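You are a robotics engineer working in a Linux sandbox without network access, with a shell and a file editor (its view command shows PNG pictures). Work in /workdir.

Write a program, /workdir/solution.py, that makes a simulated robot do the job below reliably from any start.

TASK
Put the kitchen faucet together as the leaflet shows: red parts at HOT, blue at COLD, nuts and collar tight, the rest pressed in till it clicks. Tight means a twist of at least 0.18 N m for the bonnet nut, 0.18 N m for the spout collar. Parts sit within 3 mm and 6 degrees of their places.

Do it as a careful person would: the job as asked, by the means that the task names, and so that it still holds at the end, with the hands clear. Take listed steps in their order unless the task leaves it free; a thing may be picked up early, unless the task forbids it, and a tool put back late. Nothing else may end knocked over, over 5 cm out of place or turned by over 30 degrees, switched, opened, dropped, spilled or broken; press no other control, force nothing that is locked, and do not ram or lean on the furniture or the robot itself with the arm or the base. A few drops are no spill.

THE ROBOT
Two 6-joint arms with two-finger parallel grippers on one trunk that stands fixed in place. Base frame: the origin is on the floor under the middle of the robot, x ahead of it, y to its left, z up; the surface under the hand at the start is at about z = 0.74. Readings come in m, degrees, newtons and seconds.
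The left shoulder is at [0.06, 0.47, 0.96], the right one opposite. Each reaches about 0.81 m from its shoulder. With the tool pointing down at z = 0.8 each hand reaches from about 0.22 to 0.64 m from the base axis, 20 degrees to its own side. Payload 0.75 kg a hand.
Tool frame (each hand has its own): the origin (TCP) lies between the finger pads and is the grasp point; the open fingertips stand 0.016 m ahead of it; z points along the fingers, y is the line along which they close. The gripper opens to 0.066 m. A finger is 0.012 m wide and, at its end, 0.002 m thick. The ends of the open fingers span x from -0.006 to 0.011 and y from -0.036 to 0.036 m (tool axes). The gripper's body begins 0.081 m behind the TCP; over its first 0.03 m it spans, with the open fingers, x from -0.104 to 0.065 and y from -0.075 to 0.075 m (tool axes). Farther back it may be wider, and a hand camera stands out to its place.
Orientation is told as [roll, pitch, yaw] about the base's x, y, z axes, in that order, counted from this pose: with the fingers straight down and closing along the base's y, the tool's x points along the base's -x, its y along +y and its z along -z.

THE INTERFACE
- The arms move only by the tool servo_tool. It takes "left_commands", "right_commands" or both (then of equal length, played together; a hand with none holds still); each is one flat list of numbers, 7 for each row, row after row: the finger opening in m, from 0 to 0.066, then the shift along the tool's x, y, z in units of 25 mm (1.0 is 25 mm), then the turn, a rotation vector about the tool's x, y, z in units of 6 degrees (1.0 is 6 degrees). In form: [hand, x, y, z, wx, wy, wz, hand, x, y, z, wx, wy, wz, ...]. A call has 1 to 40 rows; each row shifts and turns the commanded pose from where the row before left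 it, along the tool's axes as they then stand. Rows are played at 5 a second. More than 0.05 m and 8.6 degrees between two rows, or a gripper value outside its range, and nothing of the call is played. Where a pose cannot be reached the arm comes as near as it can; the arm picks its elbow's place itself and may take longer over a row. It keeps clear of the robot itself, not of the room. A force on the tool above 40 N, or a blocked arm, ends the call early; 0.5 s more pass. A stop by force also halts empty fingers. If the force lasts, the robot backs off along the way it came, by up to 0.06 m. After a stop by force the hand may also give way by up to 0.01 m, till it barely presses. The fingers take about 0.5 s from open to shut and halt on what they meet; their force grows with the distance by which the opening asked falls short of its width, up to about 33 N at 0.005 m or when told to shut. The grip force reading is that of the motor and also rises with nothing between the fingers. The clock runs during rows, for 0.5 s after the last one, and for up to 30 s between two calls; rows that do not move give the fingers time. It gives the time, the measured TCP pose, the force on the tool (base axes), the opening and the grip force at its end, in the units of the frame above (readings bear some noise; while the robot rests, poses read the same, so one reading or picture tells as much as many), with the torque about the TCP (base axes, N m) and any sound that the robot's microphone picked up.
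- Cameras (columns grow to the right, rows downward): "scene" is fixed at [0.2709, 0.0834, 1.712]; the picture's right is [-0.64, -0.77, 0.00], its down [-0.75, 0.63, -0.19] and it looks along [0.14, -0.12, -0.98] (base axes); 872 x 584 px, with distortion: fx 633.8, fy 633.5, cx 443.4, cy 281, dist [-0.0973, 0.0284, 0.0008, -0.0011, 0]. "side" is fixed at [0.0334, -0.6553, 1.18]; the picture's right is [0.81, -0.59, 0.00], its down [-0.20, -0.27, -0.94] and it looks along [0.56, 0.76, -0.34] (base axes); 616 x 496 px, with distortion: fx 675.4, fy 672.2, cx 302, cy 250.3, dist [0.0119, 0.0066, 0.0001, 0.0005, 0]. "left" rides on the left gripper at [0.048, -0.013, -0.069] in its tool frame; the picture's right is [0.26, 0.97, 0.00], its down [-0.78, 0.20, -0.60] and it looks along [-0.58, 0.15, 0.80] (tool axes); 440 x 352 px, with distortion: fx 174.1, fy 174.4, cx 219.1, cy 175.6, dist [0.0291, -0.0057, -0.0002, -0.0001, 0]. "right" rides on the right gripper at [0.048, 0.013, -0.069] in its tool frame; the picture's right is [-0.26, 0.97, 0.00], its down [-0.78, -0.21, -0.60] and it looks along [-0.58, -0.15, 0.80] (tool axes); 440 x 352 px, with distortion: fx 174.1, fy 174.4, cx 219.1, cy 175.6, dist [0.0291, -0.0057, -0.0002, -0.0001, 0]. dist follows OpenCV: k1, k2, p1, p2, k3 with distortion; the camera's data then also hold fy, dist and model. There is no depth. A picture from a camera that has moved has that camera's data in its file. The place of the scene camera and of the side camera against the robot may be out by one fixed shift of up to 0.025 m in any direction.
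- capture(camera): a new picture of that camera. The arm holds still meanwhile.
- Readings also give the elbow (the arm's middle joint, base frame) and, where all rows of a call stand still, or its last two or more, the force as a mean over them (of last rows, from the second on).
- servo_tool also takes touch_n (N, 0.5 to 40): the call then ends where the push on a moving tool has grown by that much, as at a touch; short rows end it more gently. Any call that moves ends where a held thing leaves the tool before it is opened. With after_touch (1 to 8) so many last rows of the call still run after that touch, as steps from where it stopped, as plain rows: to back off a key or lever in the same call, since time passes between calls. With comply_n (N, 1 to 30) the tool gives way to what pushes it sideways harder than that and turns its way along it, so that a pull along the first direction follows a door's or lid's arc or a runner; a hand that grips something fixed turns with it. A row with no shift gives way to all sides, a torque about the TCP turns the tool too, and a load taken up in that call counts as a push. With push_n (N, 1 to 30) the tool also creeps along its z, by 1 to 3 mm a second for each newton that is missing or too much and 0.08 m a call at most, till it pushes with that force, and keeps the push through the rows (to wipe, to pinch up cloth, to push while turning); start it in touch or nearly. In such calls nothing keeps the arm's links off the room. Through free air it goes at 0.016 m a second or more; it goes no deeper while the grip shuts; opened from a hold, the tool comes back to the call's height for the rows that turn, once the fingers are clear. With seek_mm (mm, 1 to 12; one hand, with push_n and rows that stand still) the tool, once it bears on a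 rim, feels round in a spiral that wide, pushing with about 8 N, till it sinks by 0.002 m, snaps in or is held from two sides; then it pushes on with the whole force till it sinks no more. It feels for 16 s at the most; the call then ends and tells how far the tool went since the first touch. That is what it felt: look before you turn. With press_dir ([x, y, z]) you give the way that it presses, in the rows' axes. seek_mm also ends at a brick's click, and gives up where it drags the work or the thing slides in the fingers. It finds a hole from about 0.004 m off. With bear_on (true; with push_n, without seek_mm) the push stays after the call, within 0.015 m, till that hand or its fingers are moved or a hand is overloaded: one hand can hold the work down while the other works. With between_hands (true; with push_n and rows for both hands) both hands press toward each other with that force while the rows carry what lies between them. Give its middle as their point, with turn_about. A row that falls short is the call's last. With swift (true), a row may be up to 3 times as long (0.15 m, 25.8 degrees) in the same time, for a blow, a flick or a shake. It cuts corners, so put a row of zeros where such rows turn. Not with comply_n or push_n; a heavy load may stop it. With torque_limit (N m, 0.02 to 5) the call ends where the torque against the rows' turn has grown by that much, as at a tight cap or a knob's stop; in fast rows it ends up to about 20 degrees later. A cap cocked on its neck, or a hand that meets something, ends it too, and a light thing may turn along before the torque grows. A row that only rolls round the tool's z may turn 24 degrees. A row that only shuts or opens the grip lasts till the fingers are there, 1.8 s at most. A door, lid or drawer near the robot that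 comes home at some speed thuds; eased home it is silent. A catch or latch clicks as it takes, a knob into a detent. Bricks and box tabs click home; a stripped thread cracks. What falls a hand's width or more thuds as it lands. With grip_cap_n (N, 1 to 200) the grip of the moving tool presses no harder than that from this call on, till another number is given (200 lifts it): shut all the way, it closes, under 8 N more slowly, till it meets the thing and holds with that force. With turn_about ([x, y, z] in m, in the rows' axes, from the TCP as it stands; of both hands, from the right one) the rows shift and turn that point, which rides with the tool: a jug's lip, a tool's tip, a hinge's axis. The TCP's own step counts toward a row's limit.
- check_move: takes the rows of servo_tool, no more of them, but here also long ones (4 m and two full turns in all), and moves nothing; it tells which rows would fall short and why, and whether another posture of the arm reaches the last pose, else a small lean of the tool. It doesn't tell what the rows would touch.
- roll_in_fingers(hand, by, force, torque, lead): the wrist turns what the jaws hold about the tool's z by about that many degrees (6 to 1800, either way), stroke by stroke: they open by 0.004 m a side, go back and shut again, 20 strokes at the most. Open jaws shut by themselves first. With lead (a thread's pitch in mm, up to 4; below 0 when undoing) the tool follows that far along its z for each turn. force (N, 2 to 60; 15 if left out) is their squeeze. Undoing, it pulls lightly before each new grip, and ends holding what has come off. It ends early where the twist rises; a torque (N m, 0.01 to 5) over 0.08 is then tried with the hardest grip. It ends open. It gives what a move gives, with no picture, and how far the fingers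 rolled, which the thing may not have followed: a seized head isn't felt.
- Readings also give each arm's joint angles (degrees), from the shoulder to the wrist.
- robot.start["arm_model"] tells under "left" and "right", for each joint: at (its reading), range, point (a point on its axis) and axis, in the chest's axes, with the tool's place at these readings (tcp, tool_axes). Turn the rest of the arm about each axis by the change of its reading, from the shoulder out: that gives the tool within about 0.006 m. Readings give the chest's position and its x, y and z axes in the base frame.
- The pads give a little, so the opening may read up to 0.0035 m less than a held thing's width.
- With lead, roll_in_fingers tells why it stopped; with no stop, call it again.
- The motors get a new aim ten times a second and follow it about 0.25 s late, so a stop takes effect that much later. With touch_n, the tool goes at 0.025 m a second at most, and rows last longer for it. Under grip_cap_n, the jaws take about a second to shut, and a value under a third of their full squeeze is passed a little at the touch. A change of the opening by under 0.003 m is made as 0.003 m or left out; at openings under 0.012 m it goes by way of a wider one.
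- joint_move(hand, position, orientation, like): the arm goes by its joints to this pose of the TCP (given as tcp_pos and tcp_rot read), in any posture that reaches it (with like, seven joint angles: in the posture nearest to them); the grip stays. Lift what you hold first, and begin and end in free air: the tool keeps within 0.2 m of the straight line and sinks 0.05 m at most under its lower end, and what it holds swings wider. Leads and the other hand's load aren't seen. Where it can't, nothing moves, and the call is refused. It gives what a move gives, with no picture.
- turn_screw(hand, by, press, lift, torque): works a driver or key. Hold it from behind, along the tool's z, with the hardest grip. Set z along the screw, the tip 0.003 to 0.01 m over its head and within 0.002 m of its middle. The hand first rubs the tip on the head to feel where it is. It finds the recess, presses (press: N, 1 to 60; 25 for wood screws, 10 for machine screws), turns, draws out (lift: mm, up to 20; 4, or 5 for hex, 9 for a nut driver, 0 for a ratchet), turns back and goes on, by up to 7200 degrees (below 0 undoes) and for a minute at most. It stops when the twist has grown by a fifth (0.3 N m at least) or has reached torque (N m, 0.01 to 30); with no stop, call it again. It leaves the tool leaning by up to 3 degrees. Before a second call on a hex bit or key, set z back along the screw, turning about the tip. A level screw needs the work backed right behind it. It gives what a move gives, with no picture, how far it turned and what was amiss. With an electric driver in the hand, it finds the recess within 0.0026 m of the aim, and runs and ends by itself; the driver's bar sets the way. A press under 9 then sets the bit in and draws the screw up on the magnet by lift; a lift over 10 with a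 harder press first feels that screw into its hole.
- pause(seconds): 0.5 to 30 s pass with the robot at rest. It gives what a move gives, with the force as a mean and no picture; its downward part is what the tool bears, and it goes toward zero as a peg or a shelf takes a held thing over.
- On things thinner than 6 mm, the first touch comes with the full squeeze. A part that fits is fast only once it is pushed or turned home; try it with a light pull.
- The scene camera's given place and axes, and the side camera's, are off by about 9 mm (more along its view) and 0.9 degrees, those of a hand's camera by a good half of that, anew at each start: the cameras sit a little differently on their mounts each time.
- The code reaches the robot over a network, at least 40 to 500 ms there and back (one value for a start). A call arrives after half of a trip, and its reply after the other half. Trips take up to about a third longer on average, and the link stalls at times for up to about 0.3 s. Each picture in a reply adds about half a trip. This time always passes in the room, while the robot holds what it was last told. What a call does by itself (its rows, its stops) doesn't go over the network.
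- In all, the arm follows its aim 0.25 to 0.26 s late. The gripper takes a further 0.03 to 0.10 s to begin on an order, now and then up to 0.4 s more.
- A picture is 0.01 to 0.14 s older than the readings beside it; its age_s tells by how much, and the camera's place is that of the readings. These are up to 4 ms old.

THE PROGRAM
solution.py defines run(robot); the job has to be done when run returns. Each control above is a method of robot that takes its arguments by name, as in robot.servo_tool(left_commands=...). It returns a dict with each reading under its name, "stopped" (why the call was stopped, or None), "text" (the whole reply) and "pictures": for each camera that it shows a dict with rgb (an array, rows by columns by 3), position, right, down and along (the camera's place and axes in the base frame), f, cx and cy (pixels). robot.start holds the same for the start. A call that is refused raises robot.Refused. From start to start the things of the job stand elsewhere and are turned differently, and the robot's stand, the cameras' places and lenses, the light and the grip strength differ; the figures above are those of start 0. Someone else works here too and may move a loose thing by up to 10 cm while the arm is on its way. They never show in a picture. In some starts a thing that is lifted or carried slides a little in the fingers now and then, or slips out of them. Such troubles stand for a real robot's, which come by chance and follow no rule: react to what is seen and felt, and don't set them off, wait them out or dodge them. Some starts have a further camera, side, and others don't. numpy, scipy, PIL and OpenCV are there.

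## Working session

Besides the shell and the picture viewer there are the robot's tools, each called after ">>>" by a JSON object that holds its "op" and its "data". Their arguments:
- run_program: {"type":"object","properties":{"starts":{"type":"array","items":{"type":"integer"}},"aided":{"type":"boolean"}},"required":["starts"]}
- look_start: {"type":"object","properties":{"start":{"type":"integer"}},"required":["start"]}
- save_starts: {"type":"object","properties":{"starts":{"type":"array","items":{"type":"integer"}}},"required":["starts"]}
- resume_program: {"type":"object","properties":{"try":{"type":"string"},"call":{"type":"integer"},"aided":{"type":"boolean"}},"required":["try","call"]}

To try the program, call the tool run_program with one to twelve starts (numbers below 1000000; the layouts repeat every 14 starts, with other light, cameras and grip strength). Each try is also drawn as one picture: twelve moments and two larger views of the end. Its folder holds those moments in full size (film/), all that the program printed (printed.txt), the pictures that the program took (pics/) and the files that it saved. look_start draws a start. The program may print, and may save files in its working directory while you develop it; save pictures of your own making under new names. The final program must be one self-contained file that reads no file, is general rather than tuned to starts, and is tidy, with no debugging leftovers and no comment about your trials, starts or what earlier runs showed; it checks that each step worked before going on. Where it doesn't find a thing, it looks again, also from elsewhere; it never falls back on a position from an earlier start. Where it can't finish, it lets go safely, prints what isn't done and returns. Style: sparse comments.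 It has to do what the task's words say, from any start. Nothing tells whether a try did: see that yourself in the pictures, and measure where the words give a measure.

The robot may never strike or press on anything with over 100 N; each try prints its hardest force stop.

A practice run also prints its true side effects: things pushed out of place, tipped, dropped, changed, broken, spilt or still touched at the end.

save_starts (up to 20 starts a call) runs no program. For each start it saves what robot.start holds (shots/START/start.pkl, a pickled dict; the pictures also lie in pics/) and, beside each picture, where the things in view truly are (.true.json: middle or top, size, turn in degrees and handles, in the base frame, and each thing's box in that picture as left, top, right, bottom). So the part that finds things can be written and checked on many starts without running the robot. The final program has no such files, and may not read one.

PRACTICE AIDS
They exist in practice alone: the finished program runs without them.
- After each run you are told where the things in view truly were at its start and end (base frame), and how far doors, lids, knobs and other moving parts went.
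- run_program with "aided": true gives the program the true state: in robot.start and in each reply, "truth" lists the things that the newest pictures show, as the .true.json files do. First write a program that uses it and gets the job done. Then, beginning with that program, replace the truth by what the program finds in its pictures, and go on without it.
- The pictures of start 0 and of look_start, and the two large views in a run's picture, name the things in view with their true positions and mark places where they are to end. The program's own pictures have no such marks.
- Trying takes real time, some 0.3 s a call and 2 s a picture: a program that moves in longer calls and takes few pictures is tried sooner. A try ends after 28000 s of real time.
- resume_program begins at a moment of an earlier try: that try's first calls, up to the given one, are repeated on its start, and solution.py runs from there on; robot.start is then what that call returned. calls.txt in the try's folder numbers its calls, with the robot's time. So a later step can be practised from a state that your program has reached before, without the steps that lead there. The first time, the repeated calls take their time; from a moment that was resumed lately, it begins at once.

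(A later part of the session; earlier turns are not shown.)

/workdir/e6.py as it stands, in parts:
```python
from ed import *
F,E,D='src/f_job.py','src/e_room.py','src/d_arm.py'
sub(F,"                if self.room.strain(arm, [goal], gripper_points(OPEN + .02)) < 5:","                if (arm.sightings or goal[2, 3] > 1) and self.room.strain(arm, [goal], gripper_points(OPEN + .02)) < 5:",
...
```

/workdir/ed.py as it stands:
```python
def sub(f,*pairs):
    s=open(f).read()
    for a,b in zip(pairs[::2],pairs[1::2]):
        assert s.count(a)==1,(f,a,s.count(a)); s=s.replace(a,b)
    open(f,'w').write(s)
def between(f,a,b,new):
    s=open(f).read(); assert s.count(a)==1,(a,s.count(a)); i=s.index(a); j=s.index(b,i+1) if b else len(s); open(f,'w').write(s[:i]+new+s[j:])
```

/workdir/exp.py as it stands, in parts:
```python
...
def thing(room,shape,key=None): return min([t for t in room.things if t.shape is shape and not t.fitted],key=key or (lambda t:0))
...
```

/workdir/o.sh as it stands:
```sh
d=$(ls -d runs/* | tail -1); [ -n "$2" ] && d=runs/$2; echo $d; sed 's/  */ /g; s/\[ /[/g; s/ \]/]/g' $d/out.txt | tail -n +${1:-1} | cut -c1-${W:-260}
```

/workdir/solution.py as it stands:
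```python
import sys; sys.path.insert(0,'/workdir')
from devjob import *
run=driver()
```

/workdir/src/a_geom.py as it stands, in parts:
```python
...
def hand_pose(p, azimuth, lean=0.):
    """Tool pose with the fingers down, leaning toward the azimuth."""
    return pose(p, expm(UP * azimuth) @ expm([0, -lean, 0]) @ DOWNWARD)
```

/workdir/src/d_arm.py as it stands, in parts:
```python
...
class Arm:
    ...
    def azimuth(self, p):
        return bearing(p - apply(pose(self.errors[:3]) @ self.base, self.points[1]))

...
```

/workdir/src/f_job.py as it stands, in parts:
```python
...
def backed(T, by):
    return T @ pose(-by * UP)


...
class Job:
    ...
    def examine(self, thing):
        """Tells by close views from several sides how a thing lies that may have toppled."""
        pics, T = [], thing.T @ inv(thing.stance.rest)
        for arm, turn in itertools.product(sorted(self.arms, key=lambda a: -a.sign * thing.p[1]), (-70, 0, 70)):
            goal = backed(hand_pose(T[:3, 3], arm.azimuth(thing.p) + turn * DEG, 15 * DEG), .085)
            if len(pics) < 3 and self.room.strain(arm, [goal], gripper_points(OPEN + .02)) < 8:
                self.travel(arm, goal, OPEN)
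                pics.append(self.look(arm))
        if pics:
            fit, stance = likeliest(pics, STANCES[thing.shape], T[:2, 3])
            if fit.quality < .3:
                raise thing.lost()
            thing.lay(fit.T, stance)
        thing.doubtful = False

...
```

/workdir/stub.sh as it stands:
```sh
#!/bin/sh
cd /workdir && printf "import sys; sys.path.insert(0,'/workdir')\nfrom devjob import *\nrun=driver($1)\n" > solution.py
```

```bash
cd /workdir; ./stub.sh "ck='/workdir/runs/039_start83/ck_10.pkl'"; cat solution.py; W=220 sh o.sh 285 039_start83 | grep -v "way " | head -30
```

```text
import sys; sys.path.insert(0,'/workdir')
from devjob import *
run=driver(ck='/workdir/runs/039_start83/ck_10.pkl')
runs/039_start83
846 t1628 STEP 10 blue button cpu 246
846 t1628 pick right blue button [-192.1 -37.4 740.1] az 60 lean 20 strain 0.3
849 t1641 TROUBLE blue button: the blue button isn't in its place
871 t1699 stock 10 pics: cartridge board [-87.0 278.4 740.0], spout board [8.8 -247.6 740.4], blue button [-174.9 56.1 739.9]
871 t1699 TRUTH red valve cartridge [0.4 102.0 838.0] t0, blue valve cartridge [0.7 -102.0 838.0] t0, spout bushing [0.6 -0.0 829.0] t0, bonnet nut [0.4 102.0 834.0] t0, bonnet nut [0.7 -102.0 834.0] t0, cross handle [0.
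871 t1699 pick right blue button [-174.9 56.1 739.9] az 90 lean 20 strain 0.5
873 t1736 locate reg- q 0.59 s 23 alt [4.3 4.6 3.7 5.4 4.4 4.6] d [-0.6 -3.6 0.0] | true-est [-0.0 4.3 0.2] yaw 209 tilt 180
877 t1740 TROUBLE blue button: the blue button isn't in its place
899 t1800 stock 10 pics: cartridge board [-86.9 278.6 740.0], spout board [8.3 -248.0 740.4], blue button [-173.5 62.2 742.2] TILT 41
899 t1800 TRUTH red valve cartridge [0.4 102.0 838.0] t0, blue valve cartridge [0.7 -102.0 838.0] t0, spout bushing [0.6 -0.0 829.0] t0, bonnet nut [0.4 102.0 834.0] t0, bonnet nut [0.7 -102.0 834.0] t0, cross handle [0.
899 t1800 pick right blue button [-173.5 62.2 742.2] az 75 lean 20 strain 0.5
901 t1834 locate reg- q 0.49 s 26 alt [4.6 3.8 3.5 6.3 5.5 4.3 5.6] d [-1.8 0.0 0.5] | true-est [-2.6 -7.7 -2.2] yaw 209 tilt 180
903 t1836 locate reg- q 0.43 s 23 alt [3.7 4.5 4.5 5.5] d [-0.2 0.2 0.6] | true-est [-2.9 -7.9 -2.2] yaw 209 tilt 180
905 t1839 locate reg- q 0.39 s 21 alt [3.6 3.5 3.7 5.3] d [-0.1 -0.0 1.1] | true-est [-2.9 -8.0 -2.2] yaw 209 tilt 180
909 t1845 grip r F[1.1 0.6 4.9] Mz 0.06 w 17.0 33.2 
912 t1849 inspect-SLID reg- q 0.72 s 21 d [4.2 0.1 4.1 -0.0 0.1 -0.0] w 17.0 foot[-174.5 -39.0 -58.0] tilt[-7.9 -36.8] | true-est [-1.0 -5.8 3.0] yaw 209 tilt 180
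912 t1849 set_down [-166.7 -95.8 740.0] tilt 0
914 t1852 inspect reg- q 0.78 s 23 d [0.0 0.1 0.0 -0.0 -0.0 0.0] w 17.0 foot[-167.5 6.4 -64.6] tilt[0.0 -0.3] | true-est [0.1 1.0 -2.4] yaw 245 tilt 139
924 t1867 set down
924 t1867 pick right blue button [-167.0 -95.9 740.0] az 60 lean 20 strain 0.3
926 t1874 locate reg[0.1 -0.0 -0.0] q 0.64 s 26 alt [7.3 5.6 3.9 3.9] d [8.7 -3.8 75.1] | true-est [2.2 2.1 0.0] yaw 235 tilt 180
926 t1874 pick right blue button [-168.5 -105.3 740.0] az 60 lean 20 strain 0.3
928 t1879 locate reg[0.1 0.3 0.6] q 0.79 s 31 alt [7.5 5.0 4.4 3.3 5.3] d [-0.2 0.0 0.0] | true-est [2.4 2.1 0.1] yaw 235 tilt 180
930 t1882 TROUBLE blue button: the blue button isn't in its place
956 t1949 stock 12 pics: cartridge board [-87.0 278.5 740.1], spout board [8.1 -247.8 740.6], blue button [-164.8 -109.0 742.2] TILT 41
956 t1949 TRUTH red valve cartridge [0.4 102.0 838.0] t0, blue valve cartridge [0.7 -102.0 838.0] t0, spout bushing [0.6 -0.0 829.0] t0, bonnet nut [0.4 102.0 834.0] t0, bonnet nut [0.7 -102.0 834.0] t0, cross handle [0.
956 t1949 pick left blue button [-164.8 -109.0 742.2] az -75 lean 30 strain 1.0
959 t1989 locate reg- q 0.62 s 33 alt [2.6 3.5 4.2 5.6 4.8 4.8 6.9] d [3.9 0.0 0.5] | true-est [-0.1 0.9 -2.1] yaw 235 tilt 180
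962 t1992 locate reg- q 0.58 s 32 alt [5.5 4.8 4.6 6.6] d [-0.2 0.6 2.7] | true-est [0.3 1.4 -2.1] yaw 235 tilt 180
```

>>> {"op": "resume_program", "data": {"try": "039_start83", "call": 846, "aided": true}}

```text
start 83: the program ran to its end; ended at 2140 s after 210 calls; force stops 0; side effects: none; picture: runs/040_start83/film.png
truly, at the start (base frame, m): red valve cartridge middle [0.351, 0.281, 0.772], turned -91.0 degrees; blue valve cartridge middle [0.406, 0.28, 0.772], turned -91.0 degrees; spout bushing middle [0.453, -0.275, 0.778], turned -79.0 degrees; bonnet nut middle [0.394, 0.17, 0.749], turned -111.0 degrees; bonnet nut middle [0.417, 0.021, 0.749], turned -85.0 degrees; cross handle middle [0.396, -0.088, 0.756], turned -85.0 degrees; cross handle middle [0.371, -0.169, 0.756], turned -102.0 degrees; red index button middle [0.456, 0.279, 0.76], turned -91.0 degrees; blue index button middle [0.501, 0.278, 0.76], turned -91.0 degrees; spout collar middle [0.332, 0.036, 0.752], turned -81.0 degrees; gooseneck spout middle [0.54, -0.224, 0.852], turned -79.0 degrees; cartridge board middle [0.424, 0.28, 0.749], turned -91.0 degrees; spout board middle [0.525, -0.246, 0.762], turned -79.0 degrees
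truly, at the end (base frame, m): red valve cartridge middle [0.51, 0.102, 0.838], turned -105.0 degrees; blue valve cartridge middle [0.51, -0.102, 0.838], turned -138.0 degrees; spout bushing middle [0.51, 0.0, 0.829], turned -27.0 degrees; bonnet nut middle [0.51, 0.102, 0.834], turned -130.0 degrees; bonnet nut middle [0.51, -0.102, 0.834], turned -59.0 degrees; cross handle middle [0.51, 0.102, 0.866], turned 177.0 degrees; cross handle middle [0.51, -0.102, 0.866], turned -91.0 degrees; red index button middle [0.51, 0.102, 0.885], turned -105.0 degrees; blue index button middle [0.51, -0.102, 0.885], turned 159.0 degrees; spout collar middle [0.51, 0.0, 0.837], turned -115.0 degrees; gooseneck spout middle [0.455, 0.0, 0.918], turned -90.0 degrees; cartridge board middle [0.423, 0.279, 0.749], turned -91.0 degrees; spout board middle [0.518, -0.248, 0.762], turned -81.0 degrees
done 11
```

```bash
cd /workdir; W=200 sh o.sh 1 040_start83 | grep -v "way \|TRUTH\|push \|FINAL" | cut -d' ' -f1,3- | head -90
```

```text
runs/040_start83
846 STEP 10 blue button cpu 1
846 pick right blue button [-192.1 -37.4 740.1] az 60 lean 20 strain 0.3
849 TROUBLE blue button: the blue button isn't in its place
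871 stock 10 pics: cartridge board [-87.0 278.5 740.0], spout board [8.4 -247.7 740.3], blue button [-174.9 56.3 739.9]
878 EXAMINE blue button 3 views -> tilt 180 [-174.8 56.2 754.1] | true-est [-0.7 0.6 -14.1] yaw 209 tilt 180
878 pick right blue button [-174.8 56.2 754.1] az 90 lean 40 strain 4.4
881 locate reg- q 0.78 s 70 alt [7.9] d [0.0 -0.2 0.0] | true-est [-0.5 0.6 -14.2] yaw 209 tilt 180
883 locate reg- q 0.76 s 69 alt [] d [-0.4 0.5 0.0] | true-est [-0.9 1.0 -14.2] yaw 209 tilt 180
885 locate reg- q 0.73 s 66 alt [] d [-0.3 -0.3 -0.0] | true-est [-0.6 1.3 -14.3] yaw 209 tilt 180
887 grip r F[-1.7 -2.7 3.1] Mz 0.06 w 17.7 30.2 
890 inspect reg[0.1 0.5 -0.0] q 0.70 s 45 d [-1.4 0.0 -0.1 0.0 -0.2 -0.0] w 17.7 foot[-175.4 -44.2 -40.9] tilt[-0.2 0.3] | true-est [-0.1 0.4 -15.1] yaw 209 tilt 180
890 set_down [-126.7 -51.6 740.0] tilt 110
892 inspect reg- q 0.64 s 41 d [0.0 -0.0 -0.1 -0.0 0.1 0.0] w 17.7 foot[-135.8 -49.4 -55.1] tilt[46.2 -27.2] | true-est [6.4 -3.7 -18.9] yaw -62 tilt 111
901 set down
903 EXAMINE blue button 1 views -> tilt 90 [-123.4 -59.6 749.1] | true-est [-10.0 5.5 -10.1] yaw 150 tilt 90
903 pick right blue button [-123.4 -59.6 749.1] az -29 lean 50 strain 5.9
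905 locate reg- q 0.89 s 51 alt [5.4 5.3] d [0.1 0.7 -0.0] | true-est [-7.7 5.0 -10.0] yaw 150 tilt 90
907 locate reg- q 0.90 s 49 alt [] d [0.0 -0.1 0.0] | true-est [-8.0 5.1 -10.0] yaw 150 tilt 90
909 locate reg- q 0.89 s 48 alt [] d [0.2 0.4 0.0] | true-est [-8.2 5.6 -9.8] yaw 150 tilt 90
913 grip r F[-1.4 -3.1 1.9] Mz 0.13 w 17.4 32.8 
916 inspect reg- q 0.61 s 18 d [-0.3 0.1 0.1 0.0 0.0 -0.0] w 17.4 foot[-125.1 41.6 -47.8] tilt[-46.5 33.4] | true-est [-7.3 4.9 -10.2] yaw -31 tilt 90
916 set_down [-166.7 -7.4 740.0] tilt 0
918 inspect reg- q 0.63 s 18 d [0.1 -0.1 -0.1 -0.0 0.0 0.0] w 17.4 foot[-167.4 -9.9 -65.8] tilt[-0.1 0.4] | true-est [-1.0 0.7 1.8] yaw 205 tilt 176
930 set down
935 EXAMINE blue button 2 views -> tilt 180 [-166.2 -6.7 754.1] | true-est [-0.2 0.5 -14.1] yaw 205 tilt 180
935 pick left blue button [-166.2 -6.7 754.1] az 15 lean 40 strain 4.8
937 locate reg[-0.1 0.2 -0.1] q 0.81 s 73 alt [8.1] d [-0.6 -0.2 0.0] | true-est [0.4 0.4 -14.1] yaw 205 tilt 180
939 locate reg[-0.1 0.2 0.1] q 0.67 s 61 alt [] d [0.6 -0.0 0.0] | true-est [-0.2 0.2 -14.1] yaw 205 tilt 180
944 locate reg[-0.0 0.2 0.2] q 0.54 s 48 alt [] d [0.4 0.2 0.0] | true-est [-0.7 0.3 -14.2] yaw 205 tilt 180
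947 grip l F[2.9 -10.0 -0.1] Mz 0.02 w 17.0 32.7 
950 inspect reg[-0.1 -0.2 -0.0] q 0.78 s 49 d [-0.1 -0.1 -0.8 -0.0 -0.2 0.0] w 17.0 foot[-166.4 -6.1 -40.0] tilt[0.2 -0.0] | true-est [-0.0 -0.1 -14.0] yaw 205 tilt 180
950 set_down [-166.7 51.6 740.0] tilt 110
952 inspect reg- q 0.66 s 42 d [-0.2 0.1 1.1 -0.0 0.1 0.0] w 17.0 foot[-171.6 47.6 -52.2] tilt[38.1 38.0] | true-est [5.1 5.2 -12.8] yaw 49 tilt 110
964 set down
968 EXAMINE blue button 2 views -> tilt 90 [-177.1 45.0 749.1] | true-est [5.6 4.8 -12.1] yaw 43 tilt 90
968 pick left blue button [-177.1 45.0 749.1] az -137 lean 30 strain 3.9
971 locate reg- q 0.68 s 40 alt [6.3 3.2 3.9] d [0.0 0.2 0.0] | true-est [5.5 4.5 -12.1] yaw 43 tilt 90
973 locate reg- q 0.63 s 36 alt [] d [0.0 0.2 -0.0] | true-est [5.9 4.6 -12.1] yaw 43 tilt 90
975 locate reg- q 0.68 s 39 alt [] d [0.0 -0.0 0.0] | true-est [5.9 4.5 -12.0] yaw 43 tilt 90
979 grip l F[-1.4 2.0 3.1] Mz 0.00 w 17.0 33.5 
982 inspect reg- q 0.84 s 24 d [0.9 -0.0 -0.1 0.0 -0.0 0.0] w 17.0 foot[-179.8 47.2 -49.7] tilt[44.3 36.3] | true-est [5.3 4.6 -11.3] yaw 40 tilt 90
982 set_down [-166.7 95.8 740.0] tilt 41
984 inspect reg- q 0.78 s 22 d [-0.1 0.0 0.2 -0.0 0.0 -0.0] w 17.0 foot[-170.2 -12.0 -63.3] tilt[19.0 32.6] | true-est [2.6 4.2 -6.7] yaw 48 tilt 41
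990 set down
996 EXAMINE blue button 3 views -> tilt 41 [-170.9 90.0 742.1] | true-est [3.3 4.8 -8.1] yaw 48 tilt 40
996 pick left blue button [-170.9 90.0 742.1] az -121 lean 10 strain 0.8
998 locate reg- q 0.80 s 44 alt [8.4 6.9 5.3] d [0.4 -0.5 2.1] | true-est [2.6 4.7 -8.1] yaw 48 tilt 40
1000 locate reg- q 0.91 s 49 alt [] d [0.2 -0.4 1.6] | true-est [2.2 4.6 -8.1] yaw 48 tilt 40
1003 locate reg- q 0.86 s 40 alt [] d [-0.3 -0.4 2.8] | true-est [2.0 5.2 -8.0] yaw 48 tilt 40
1007 grip l F[4.4 -5.2 -0.1] Mz 0.00 w 17.4 31.7 
1010 inspect reg- q 0.93 s 22 d [-0.4 -0.2 -0.1 0.0 -0.0 0.0] w 17.4 foot[-169.2 -11.8 -54.3] tilt[14.3 34.6] | true-est [1.7 4.0 -7.7] yaw 50 tilt 39
1010 set_down [-166.7 51.6 740.0] tilt 0
1012 inspect reg- q 0.95 s 24 d [-0.0 0.2 0.4 -0.0 0.1 -0.0] w 17.4 foot[-166.0 -49.4 -64.9] tilt[-0.3 0.2] | true-est [-0.5 -0.4 -0.1] yaw 235 tilt 3
1021 set down
1026 EXAMINE blue button 2 views -> tilt 0 [-166.4 50.2 739.8] | true-est [-0.1 -0.4 0.2] yaw 235 tilt 0
1026 pick right blue button [-166.4 50.2 739.8] az 30 lean 20 strain 0.6
1029 locate reg[0.3 0.2 -0.1] q 0.93 s 37 alt [] d [-0.5 -0.5 0.0] | true-est [0.4 0.1 0.2] yaw 235 tilt 0
1031 locate reg[-0.2 0.0 0.2] q 0.95 s 38 alt [] d [0.3 0.5 0.0] | true-est [0.1 -0.4 0.3] yaw 235 tilt 0
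1034 locate reg[0.2 0.0 -0.1] q 0.88 s 35 alt [] d [0.2 0.1 0.0] | true-est [-0.2 -0.5 0.3] yaw 235 tilt 0
1036 grip r F[-4.9 -10.1 2.3] Mz -0.06 w 17.4 31.1 
1039 inspect reg[-0.0 -0.2 -0.3] q 0.96 s 21 d [-0.4 0.1 -0.1 -0.0 -0.1 0.0] w 17.4 foot[-165.8 50.0 -55.6] tilt[0.0 0.0] | true-est [0.3 -0.2 0.6] yaw 234 tilt 0
1041 inspect reg[-0.6 -0.7 1.1] q 0.66 s 14 d [0.0 -0.1 0.1 0.0 0.1 -0.0] w 17.4 foot[-0.9 -3.8 62.0] tilt[0.4 0.2] | true-est [1.6 0.4 -1.0] yaw 249 tilt 1
1045 inspect reg[-0.1 -0.4 0.0] q 0.66 s 15 d [0.1 0.0 -0.2 -0.0 -0.0 0.0] w 17.4 foot[-0.8 -0.2 50.4] tilt[0.1 -0.1] | true-est [1.5 0.8 -0.4] yaw 249 tilt 0
1052 CHECK blue button reg[-0.1 0.0 -0.0] rise -0.3 q 0.61 yaw 14.9 | true-est [0.7 -0.4 -0.3] yaw 249 tilt 0
1056 END done 11 cpu 133
```

```bash
cd /workdir; python - <<'E'
from ed import *
sub('src/f_job.py','''        for arm, turn in itertools.product(sorted(self.arms, key=lambda a: -a.sign * thing.p[1]), (-70, 0, 70)):
            goal = backed(hand_pose(T[:3, 3], arm.azimuth(thing.p) + turn * DEG, 15 * DEG), .085)''','''        for lean, arm, turn in itertools.product((15, 35), sorted(self.arms, key=lambda a: -a.sign * thing.p[1]), (-70, 0, 70)):
            goal = backed(hand_pose(T[:3, 3], arm.azimuth(thing.p) + turn * DEG, lean * DEG), .085)''')
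E
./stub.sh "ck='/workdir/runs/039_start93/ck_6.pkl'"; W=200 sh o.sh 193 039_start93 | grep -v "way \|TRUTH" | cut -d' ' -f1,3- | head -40
```

```text
runs/039_start93
690 STEP 6 spout cpu 125
690 pick left cross handle [-167.6 -71.5 740.0] az -72 lean 20 strain 0.3
693 locate reg- q 0.61 s 83 alt [6.0 3.9] d [0.3 0.1 -0.2] | true-est [0.1 0.1 0.0] yaw -28 tilt 0
695 locate reg- q 0.50 s 65 alt [] d [-0.0 -0.3 -0.6] | true-est [-0.1 0.2 0.0] yaw -28 tilt 0
701 locate reg- q 0.53 s 69 alt [] d [0.2 0.3 -0.6] | true-est [0.1 -0.1 0.1] yaw -28 tilt 0
703 grip l F[4.0 -6.4 0.1] Mz -0.08 w 26.2 30.5 
704 STOP stopped in row 5 (left hand): the held thing left the tool; the commanded pose is now the measured one 
705 TROUBLE spout: stopped in row 5 (left hand): the held thing left the tool; the commanded pose is now the measured one
740 stock 16 pics: cartridge board [-24.4 254.2 740.6], spout board [-35.3 -213.5 740.0], spout [37.3 -188.7 742.1], cross handle [-208.8 -218.7 739.9], red button [7.5 253.1 753.0], blue button
740 pick right cross handle [-208.8 -218.7 739.9] az 65 lean 10 strain 0.2
742 locate reg[-0.0 0.3 0.3] q 0.52 s 70 alt [4.2 4.1 3.4] d [-0.6 -0.0 -2.0] | true-est [0.1 -0.3 0.1] yaw 21 tilt 0
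745 locate reg[0.1 0.1 0.1] q 0.59 s 78 alt [] d [-0.2 0.0 -0.3] | true-est [0.3 -0.3 0.1] yaw 21 tilt 0
747 locate reg[-0.0 0.2 -0.2] q 0.57 s 76 alt [] d [0.1 0.1 0.2] | true-est [0.2 -0.4 0.1] yaw 21 tilt 0
749 grip r F[-2.5 -2.7 3.5] Mz -0.05 w 25.4 31.0 
752 inspect reg[-0.1 -0.2 0.0] q 0.61 s 62 d [-1.1 0.0 -1.3 0.2 -0.1 1.1] w 25.3 foot[-210.4 -116.1 -55.7] tilt[0.3 0.2] yaw 17.1 | true-est [2.2 1.5 -3.3] yaw 19 tilt 2
752 set_down [-166.7 51.6 740.0] tilt 0
754 inspect reg- q 0.65 s 66 d [-0.5 -0.0 0.8 -0.0 0.1 -0.1] w 25.3 foot[-165.9 -49.0 -67.9] tilt[0.4 0.2] yaw 15.4 | true-est [1.3 1.3 -2.1] yaw 17 tilt 2
763 set down
763 pick right cross handle [-167.1 51.9 740.0] az 60 lean 20 strain 0.3
765 locate reg[-0.1 0.2 -0.2] q 0.65 s 87 alt [6.0 2.7] d [2.0 1.7 -1.1] | true-est [0.0 0.8 0.0] yaw 17 tilt 0
767 locate reg- q 0.60 s 77 alt [] d [-0.6 -0.3 0.5] | true-est [0.5 1.2 0.1] yaw 17 tilt 0
772 locate reg- q 0.55 s 72 alt [] d [0.2 0.3 0.4] | true-est [0.4 0.8 0.0] yaw 17 tilt 0
774 grip r F[2.8 6.0 -0.1] Mz -0.06 w 26.1 29.0 
777 inspect reg- q 0.55 s 55 d [-0.9 0.0 -0.9 0.4 -0.2 1.0] w 26.1 foot[-165.3 -48.4 -58.4] tilt[0.2 0.3] yaw 13.3 | true-est [1.7 1.6 -2.6] yaw 14 tilt 4
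777 set_down [-166.7 -95.8 740.0] tilt 0
779 inspect-SLID reg[-0.1 0.1 0.2] q 0.52 s 52 d [0.9 0.2 -1.7 -0.4 -7.0 -1.9] w 25.8 foot[-164.1 9.1 -64.0] tilt[-4.9 -4.6] yaw 2.2 | true-est [0.7 0.4 -6.0] yaw 1 tilt 6
791 set down
791 pick left blue button [53.8 251.0 753.1] az -48 lean 0 strain 2.7
794 locate reg- q 0.85 s 34 alt [8.7] d [0.1 0.1 -0.0] | true-est [-0.8 0.1 -0.1] yaw -3 tilt 0
796 locate reg- q 0.87 s 35 alt [] d [0.0 0.1 -0.0] | true-est [-0.8 0.1 -0.2] yaw -3 tilt 0
800 locate reg- q 0.86 s 34 alt [] d [0.0 -0.2 -0.0] | true-est [-0.8 0.2 -0.2] yaw -3 tilt 0
802 grip l F[0.3 -1.0 0.0] Mz 0.08 w 17.3 32.3 
805 inspect reg- q 0.82 s 16 d [0.5 -0.0 -0.7 0.0 -0.0 0.0] w 17.3 foot[54.5 151.8 -38.3] tilt[-0.1 0.1] | true-est [-0.4 -0.2 -0.7] yaw -2 tilt 0
805 set_down [-193.3 -7.4 740.0] tilt 0
807 inspect reg- q 0.80 s 16 d [0.1 0.0 0.1 -0.0 0.0 -0.0] w 17.3 foot[-192.5 -9.4 -63.9] tilt[-0.0 0.4] | true-est [-0.0 0.2 0.9] yaw -15 tilt 1
813 set down
813 pick right spout [37.3 -188.7 742.1] az 95 lean 45 strain 3.2
816 locate reg[0.1 0.1 0.3] q 0.73 s 92 alt [] d [0.6 -0.8 0.2] | true-est [0.2 0.6 -0.0] yaw 5 tilt 1
818 locate reg[-0.1 0.1 -0.0] q 0.67 s 66 alt [] d [0.2 -1.4 -0.1] | true-est [-0.1 2.0 -0.1] yaw 5 tilt 1
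```

>>> {"op": "resume_program", "data": {"try": "039_start93", "call": 690, "aided": true}}

```text
start 93: the program ran to its end; ended at 2464 s after 599 calls; force stops 0; side effects: none; picture: runs/041_start93/film.png
truly, at the start (base frame, m): red valve cartridge middle [0.416, 0.257, 0.772], turned -92.0 degrees; blue valve cartridge middle [0.471, 0.255, 0.772], turned -92.0 degrees; spout bushing middle [0.4, -0.236, 0.778], turned -85.0 degrees; bonnet nut middle [0.427, 0.128, 0.749], turned -73.0 degrees; bonnet nut middle [0.337, 0.136, 0.749], turned -77.0 degrees; cross handle middle [0.342, -0.071, 0.756], turned -118.0 degrees; cross handle middle [0.3, -0.219, 0.756], turned -69.0 degrees; red index button middle [0.52, 0.252, 0.76], turned -92.0 degrees; blue index button middle [0.565, 0.25, 0.76], turned -92.0 degrees; spout collar middle [0.405, 0.016, 0.752], turned -69.0 degrees; gooseneck spout middle [0.491, -0.194, 0.852], turned -85.0 degrees; cartridge board middle [0.488, 0.254, 0.749], turned -92.0 degrees; spout board middle [0.474, -0.213, 0.762], turned -85.0 degrees; faucet leaflet middle [0.715, 0.016, 0.873], turned -89.0 degrees
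truly, at the end (base frame, m): red valve cartridge middle [0.51, 0.102, 0.838], turned -106.0 degrees; blue valve cartridge middle [0.51, -0.102, 0.838], turned 159.0 degrees; spout bushing middle [0.51, 0.0, 0.829], turned -48.0 degrees; bonnet nut middle [0.51, -0.102, 0.834], turned 157.0 degrees; bonnet nut middle [0.51, 0.101, 0.834], turned -90.0 degrees; cross handle middle [0.51, -0.102, 0.866], turned -91.0 degrees; cross handle middle [0.51, 0.101, 0.866], turned -92.0 degrees; red index button middle [0.51, 0.101, 0.885], turned -106.0 degrees; blue index button middle [0.51, -0.102, 0.885], turned -50.0 degrees; spout collar middle [0.51, 0.0, 0.837], turned -116.0 degrees; gooseneck spout middle [0.455, 0.0, 0.918], turned -90.0 degrees; spout board middle [0.473, -0.217, 0.762], turned -87.0 degrees; cartridge board middle [0.484, 0.254, 0.749], turned -93.0 degrees
done 11
```

```bash
cd /workdir; W=190 sh o.sh 1 041_start93 | grep "TROUBLE\|STOP\|GAVE\|EXAMINE\|stock\|STEP\|pick \|set_down\|CHECK\|SLID" | cut -d' ' -f1,3- | head -70
```

```text
690 STEP 6 spout cpu 1
690 pick left cross handle [-167.6 -71.5 740.0] az -72 lean 20 strain 0.3
701 STOP stopped in row 5 (left hand): the held thing left the tool; the commanded pose is now the measured one 
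702 TROUBLE spout: stopped in row 5 (left hand): the held thing left the tool; the commanded pose is now the measured one
737 stock 16 pics: cartridge board [-24.2 254.3 740.4], spout board [-35.3 -213.5 740.1], spout [37.2 -188.8 742.0], cross handle [-209.0 -218.9 739.9], cross handle [-157.5 -102.4 751
744 EXAMINE cross handle 3 views -> tilt 56 [-158.2 -102.5 751.2] | true-est [9.8 -10.6 -34.2] yaw -22 tilt 56
744 pick right cross handle [-158.2 -102.5 751.2] az 130 lean 0 strain 0.7
752 TROUBLE spout: the cross handle isn't in its place
788 stock 16 pics: cartridge board [-24.3 254.3 740.3], spout board [-35.2 -213.5 740.1], spout [37.8 -189.0 742.1], cross handle [-208.8 -218.7 739.9], cross handle [-154.4 -101.1 751
795 EXAMINE cross handle 3 views -> tilt 56 [-154.4 -101.5 751.0] | true-est [8.1 -11.6 -34.0] yaw -26 tilt 56
795 pick right cross handle [-154.4 -101.5 751.0] az 124 lean 0 strain 4.6
810 set_down [-166.7 -7.4 740.0] tilt 56
830 EXAMINE cross handle 3 views -> tilt 56 [-172.8 11.2 751.4] | true-est [2.3 -16.4 -29.4] yaw -22 tilt 45
830 pick right cross handle [-172.8 11.2 751.4] az 100 lean 20 strain 0.8
835 TROUBLE spout: the cross handle isn't in its place
871 stock 16 pics: cartridge board [-24.0 254.4 740.3], spout board [-35.3 -213.5 740.1], spout [37.3 -188.8 742.1], cross handle [-208.7 -218.6 739.9], red button [7.7 252.7 753.0], b
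905 stock 32 pics: cartridge board [-24.2 254.3 740.4], spout board [-35.2 -213.6 740.0], spout [37.3 -188.3 742.1], cross handle [-208.6 -218.8 739.9], red button [7.6 252.7 753.0], b
911 EXAMINE cross handle 3 views -> tilt 0 [-209.2 -218.7 739.6] | true-est [0.0 -0.5 0.4] yaw 21 tilt 0
911 pick right cross handle [-209.2 -218.7 739.6] az 62 lean 10 strain 0.2
923 set_down [-166.7 51.6 740.0] tilt 0
937 pick right cross handle [-164.8 54.6 740.0] az 60 lean 20 strain 0.3
950 set_down [-166.7 -95.8 740.0] tilt 0
958 pick left blue button [53.5 251.3 753.0] az -48 lean 0 strain 2.8
971 set_down [-193.3 -7.4 740.0] tilt 0
986 pick right spout [37.3 -188.3 742.1] az 95 lean 45 strain 3.2
1021 inspect-SLID reg[-0.1 0.0 -0.0] q 0.50 s 278 d [-0.0 -0.0 0.6 -0.0 -0.2 0.1] w 17.1 foot[1.3 -0.6 19.8] tilt[-0.0 0.9] yaw 1.0 | true-est [2.7 0.7 0.2] yaw 1 tilt 1
1049 inspect-SLID reg[-0.0 -0.0 0.0] q 0.54 s 297 d [0.4 -0.2 0.4 -0.2 -0.3 0.3] w 17.3 foot[-0.5 0.9 19.7] tilt[-0.3 -0.4] yaw 0.4 | true-est [1.5 -0.8 -1.7] yaw 1 tilt 1
1086 CHECK spout reg[0.1 -0.1 -0.2] rise -0.7 q 0.67 yaw -0.6 | true-est [2.0 0.1 0.0] yaw 0 tilt 0
1086 STEP 7 cross handle cpu 496
1086 pick left cross handle [-165.1 -94.3 740.0] az -30 lean 28 strain 1.2
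1120 CHECK cross handle reg[0.1 -0.1 -0.1] rise 0.9 q 0.62 yaw -0.5 | true-est [0.3 -0.5 0.3] yaw -2 tilt 0
1120 STEP 8 cross handle cpu 501
1120 TROUBLE cross handle: no cross handle in sight
1137 stock 8 pics: cartridge board [-25.3 254.5 740.2], spout board [-36.1 -216.9 740.0], cross handle [-173.0 1.4 740.0], red button [6.3 253.1 752.9], blue button [-198.1 -23.7 742.3
1146 EXAMINE cross handle 3 views -> tilt 0 [-173.3 1.4 739.9] | true-est [-0.2 -0.5 0.1] yaw 2 tilt 0
1146 pick right cross handle [-173.3 1.4 739.9] az 47 lean 20 strain 3.2
1185 CHECK cross handle reg[-0.1 0.2 -0.3] rise 0.5 q 0.55 yaw 0.1 | true-est [0.6 -0.3 0.3] yaw -1 tilt 0
1185 STEP 9 red button cpu 562
1185 pick left red button [6.3 253.1 752.9] az -33 lean 20 strain 3.6
1214 CHECK red button reg[0.0 0.2 -0.3] rise -0.8 q 0.75 yaw -14.9 | true-est [0.3 -0.5 -0.3] yaw -16 tilt 0
1214 STEP 10 blue button cpu 567
1222 EXAMINE blue button 3 views -> tilt 41 [-198.0 -23.8 742.0] | true-est [-0.4 -5.4 -7.0] yaw 26 tilt 39
1222 pick right blue button [-198.0 -23.8 742.0] az 86 lean 20 strain 0.8
1236 set_down [-166.7 -95.8 740.0] tilt 0
1253 EXAMINE blue button 3 views -> tilt 0 [-167.2 -94.1 739.8] | true-est [-0.2 -0.1 0.2] yaw 42 tilt 0
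1253 pick right blue button [-167.2 -94.1 739.8] az 45 lean 20 strain 0.3
1285 CHECK blue button reg[-0.0 0.2 -0.1] rise -0.7 q 0.59 yaw -0.1 | true-est [0.6 -0.3 -0.3] yaw 40 tilt 0
```

```bash
cd /workdir; W=200 sh o.sh 1 041_start93 | grep -v "way \|TRUTH" | cut -d' ' -f1,3- | awk '$1>=744 && $1<=840'; W=200 sh o.sh 1 041_start93 | grep -v "way \|TRUTH" | cut -d' ' -f1,3- | awk '$1>=971 && $1<=986'; grep TRUTH runs/041_start93/out.txt | sed 's/  */ /g' | tr ',' '\n' | grep "TRUTH\|handle" | grep -v "valve" | head -30; cat t42.py t54.py
```

```text
744 EXAMINE cross handle 3 views -> tilt 56 [-158.2 -102.5 751.2] | true-est [9.8 -10.6 -34.2] yaw -22 tilt 56
744 pick right cross handle [-158.2 -102.5 751.2] az 130 lean 0 strain 0.7
747 locate reg[0.2 0.0 -0.5] q 0.56 s 119 alt [2.7 3.3 2.7] d [1.3 0.6 -1.7] | true-est [8.2 -10.7 -34.2] yaw -22 tilt 56
749 locate reg[0.1 0.1 0.1] q 0.50 s 104 alt [] d [-0.0 0.0 -0.1] | true-est [8.3 -10.8 -34.2] yaw -22 tilt 56
752 TROUBLE spout: the cross handle isn't in its place
788 stock 16 pics: cartridge board [-24.3 254.3 740.3], spout board [-35.2 -213.5 740.1], spout [37.8 -189.0 742.1], cross handle [-208.8 -218.7 739.9], cross handle [-154.4 -101.1 751.2] TILT 5
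795 EXAMINE cross handle 3 views -> tilt 56 [-154.4 -101.5 751.0] | true-est [8.1 -11.6 -34.0] yaw -26 tilt 56
795 pick right cross handle [-154.4 -101.5 751.0] az 124 lean 0 strain 4.6
798 locate reg[0.6 -0.2 -0.4] q 0.49 s 102 alt [3.5 2.7 2.5] d [0.6 0.3 -1.0] | true-est [7.3 -11.6 -34.1] yaw -26 tilt 56
800 locate reg[-0.2 0.2 -0.1] q 0.48 s 98 alt [] d [-0.7 -0.3 0.5] | true-est [7.1 -11.6 -34.2] yaw -25 tilt 55
803 locate reg- q 0.45 s 92 alt [] d [-0.4 0.0 -1.1] | true-est [7.6 -10.9 -34.2] yaw -28 tilt 54
807 grip r F[-3.6 -3.5 5.5] Mz -0.03 w 31.5 30.4 
810 inspect reg[0.1 -0.3 -0.1] q 0.29 s 33 d [0.0 -0.0 -0.5 -1.7 -0.0 1.2] w 31.5 foot[-158.0 -2.7 -47.1] tilt[25.2 -40.0] yaw -14.8 | true-est [4.7 -9.8 -31.9] yaw -27 tilt 47
810 set_down [-166.7 -7.4 740.0] tilt 56
812 inspect reg[0.0 0.1 0.2] q 0.29 s 34 d [0.0 0.1 0.9 0.8 -0.0 -0.5] w 31.4 foot[-171.9 5.6 -54.8] tilt[23.8 -41.0] yaw -13.1 | true-est [4.4 -10.7 -30.2] yaw -26 tilt 48
823 set down
830 EXAMINE cross handle 3 views -> tilt 56 [-172.8 11.2 751.4] | true-est [2.3 -16.4 -29.4] yaw -22 tilt 45
830 pick right cross handle [-172.8 11.2 751.4] az 100 lean 20 strain 0.8
833 locate reg- q 0.36 s 74 alt [3.0 2.5 3.0] d [1.2 0.7 -3.1] | true-est [0.9 -16.0 -29.4] yaw -22 tilt 45
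835 TROUBLE spout: the cross handle isn't in its place
971 inspect reg- q 0.76 s 16 d [0.7 0.0 -0.7 -0.0 -0.0 0.0] w 17.3 foot[52.8 148.2 -42.1] tilt[0.4 -0.1] | true-est [0.3 -0.6 -0.9] yaw -4 tilt 0
971 set_down [-193.3 -7.4 740.0] tilt 0
973 inspect reg- q 0.77 s 16 d [-0.3 -0.0 0.3 0.0 -0.0 -0.0] w 17.3 foot[-193.6 -6.3 -67.8] tilt[-0.1 -0.4] | true-est [0.1 0.1 0.8] yaw -16 tilt 0
986 set down
986 pick right spout [37.3 -188.3 742.1] az 95 lean 45 strain 3.2
 cross handle [-148.3 -113.1 760.0] t56
 cross handle [-209.2 -219.2 756.0] t0
 cross handle [-146.3 -113.1 760.0] t56
 cross handle [-209.2 -219.2 756.0] t0
 cross handle [-170.5 -5.1 760.0] t45
 cross handle [-209.2 -219.2 756.0] t0
 cross handle [-170.5 -5.1 760.0] t45
 cross handle [-209.2 -219.2 756.0] t0
 cross handle [-173.5 0.9 756.0] t0
 cross handle [-165.4 -90.1 792.0] t1
 cross handle [1.3 103.1 898.0] t1
 cross handle [1.3 102.1 884.0] t1
 cross handle [1.3 101.1 883.0] t2
 cross handle [1.3 100.1 882.0] t2
 cross handle [0.3 102.1 866.0] t1
 cross handle [0.3 101.1 866.0] t0
from devjob import *
run=sys.argv[1]; ns=[int(x) for x in sys.argv[2].split(',')]; s=float(sys.argv[3]) if len(sys.argv)>3 else 2
crop=eval(sys.argv[4]) if len(sys.argv)>4 else None
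D=pictures(run); ims=[]
for d in D:
    if d['n'] in ns:
        p=picture(run,d); L=[(inv(p.T)@T,SHAPES[k],(0,255,0)) for k,T in d['L']]
        im=overlay(p,L,int(s),crop=crop); cv2.putText(im,f"{d['n']} {d['tag']}",(5,15),0,.5,(0,255,255),1); ims.append(im)
mont(ims,cols=int(sys.argv[5]) if len(sys.argv)>5 else 2)
import pickle,sys,numpy as np
run=sys.argv[1]; a0,a1=int(sys.argv[2]),int(sys.argv[3]); keys=sys.argv[4].split(',')
for n,name,k,r in pickle.load(open(f'runs/{run}/log.pkl','rb')):
    if a0<=n<=a1: print(n,name[:5],r.get('time'),r.get('heard') or '',[(t['name'],t['centre'],t['yaw'],t['tilt']) for t in r.get('truth') or [] if any(x in t['name'] for x in keys)])
```

```bash
cd /workdir; rm -f v/*.png; python t42.py 041_start93 747,749,751,752,803,810,826,828,830,833,835 1 None 4; python t54.py 041_start93 749 752 handle | cut -c1-250;  python t54.py 041_start93 810 836 handle | cut -c1-200
```

```text
749 captu None  [('cross handle', [0.361, -0.113, 0.76], -112.0, 56), ('cross handle', [0.3, -0.219, 0.756], -69.0, 0)]
750 servo 1358.3  [('cross handle', [0.357, -0.112, 0.76], -106.0, 49), ('cross handle', [0.3, -0.219, 0.756], -69.0, 0)]
751 servo 1359.4  [('cross handle', [0.357, -0.112, 0.76], -106.0, 48), ('cross handle', [0.3, -0.219, 0.756], -69.0, 0)]
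752 captu None  [('cross handle', [0.357, -0.112, 0.76], -105.0, 48), ('cross handle', [0.3, -0.219, 0.756], -69.0, 0)]
810 captu None  [('cross handle', [0.356, -0.114, 0.796], -117.0, 47), ('cross handle', [0.3, -0.219, 0.756], -69.0, 0)]
811 servo 1518.2  [('cross handle', [0.342, -0.005, 0.79], -116.0, 48), ('cross handle', [0.3, -0.219, 0.756], -69.0, 0)]
812 captu None  [('cross handle', [0.342, -0.005, 0.79], -116.0, 48), ('cross handle', [0.3, -0.219, 0.756], -69.0, 0)]
813 servo 1520.5  [('cross handle', [0.34, -0.004, 0.77], -117.0, 48), ('cross handle', [0.3, -0.219, 0.756], -69.0, 0)]
814 servo 1521.5  [('cross handle', [0.339, -0.006, 0.767], -117.0, 48), ('cross handle', [0.3, -0.219, 0.756], -69.0, 0)]
815 servo 1522.5  [('cross handle', [0.34, -0.006, 0.767], -117.0, 48), ('cross handle', [0.3, -0.219, 0.756], -69.0, 0)]
816 servo 1523.5  [('cross handle', [0.34, -0.005, 0.768], -117.0, 48), ('cross handle', [0.3, -0.219, 0.756], -69.0, 0)]
817 servo 1524.7  [('cross handle', [0.34, -0.005, 0.764], -117.0, 48), ('cross handle', [0.3, -0.219, 0.756], -69.0, 0)]
818 servo 1525.7  [('cross handle', [0.34, -0.005, 0.763], -117.0, 48), ('cross handle', [0.3, -0.219, 0.756], -69.0, 0)]
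819 servo 1526.7  [('cross handle', [0.34, -0.005, 0.763], -117.0, 48), ('cross handle', [0.3, -0.219, 0.756], -69.0, 0)]
820 servo 1527.7  [('cross handle', [0.34, -0.005, 0.763], -117.0, 48), ('cross handle', [0.3, -0.219, 0.756], -69.0, 0)]
821 servo 1528.9  [('cross handle', [0.34, -0.005, 0.761], -117.0, 48), ('cross handle', [0.3, -0.219, 0.756], -69.0, 0)]
822 servo 1531.5  [('cross handle', [0.339, -0.005, 0.76], -112.0, 45), ('cross handle', [0.3, -0.219, 0.756], -69.0, 0)]
823 servo 1533.6  [('cross handle', [0.339, -0.005, 0.76], -112.0, 45), ('cross handle', [0.3, -0.219, 0.756], -69.0, 0)]
824 servo 1539.7  [('cross handle', [0.339, -0.005, 0.76], -112.0, 45), ('cross handle', [0.3, -0.219, 0.756], -69.0, 0)]
825 servo 1545.5  [('cross handle', [0.339, -0.005, 0.76], -112.0, 45), ('cross handle', [0.3, -0.219, 0.756], -69.0, 0)]
826 captu None  [('cross handle', [0.339, -0.005, 0.76], -112.0, 45), ('cross handle', [0.3, -0.219, 0.756], -69.0, 0)]
827 servo 1549.8  [('cross handle', [0.339, -0.005, 0.76], -112.0, 45), ('cross handle', [0.3, -0.219, 0.756], -69.0, 0)]
828 captu None  [('cross handle', [0.339, -0.005, 0.76], -112.0, 45), ('cross handle', [0.3, -0.219, 0.756], -69.0, 0)]
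829 servo 1554.0  [('cross handle', [0.339, -0.005, 0.76], -112.0, 45), ('cross handle', [0.3, -0.219, 0.756], -69.0, 0)]
830 captu None  [('cross handle', [0.339, -0.005, 0.76], -112.0, 45), ('cross handle', [0.3, -0.219, 0.756], -69.0, 0)]
831 servo 1561.4  [('cross handle', [0.339, -0.005, 0.76], -112.0, 45), ('cross handle', [0.3, -0.219, 0.756], -69.0, 0)]
832 servo 1566.1  [('cross handle', [0.339, -0.005, 0.76], -112.0, 45), ('cross handle', [0.3, -0.219, 0.756], -69.0, 0)]
833 captu None  [('cross handle', [0.339, -0.005, 0.76], -112.0, 45), ('cross handle', [0.3, -0.219, 0.756], -69.0, 0)]
834 servo 1567.8  [('cross handle', [0.339, -0.005, 0.76], -112.0, 45), ('cross handle', [0.3, -0.219, 0.756], -69.0, 0)]
835 captu None  [('cross handle', [0.339, -0.005, 0.76], -112.0, 45), ('cross handle', [0.3, -0.219, 0.756], -69.0, 0)]
836 servo 1569.4  [('cross handle', [0.339, -0.005, 0.76], -112.0, 45), ('cross handle', [0.3, -0.219, 0.756], -69.0, 0)]
```

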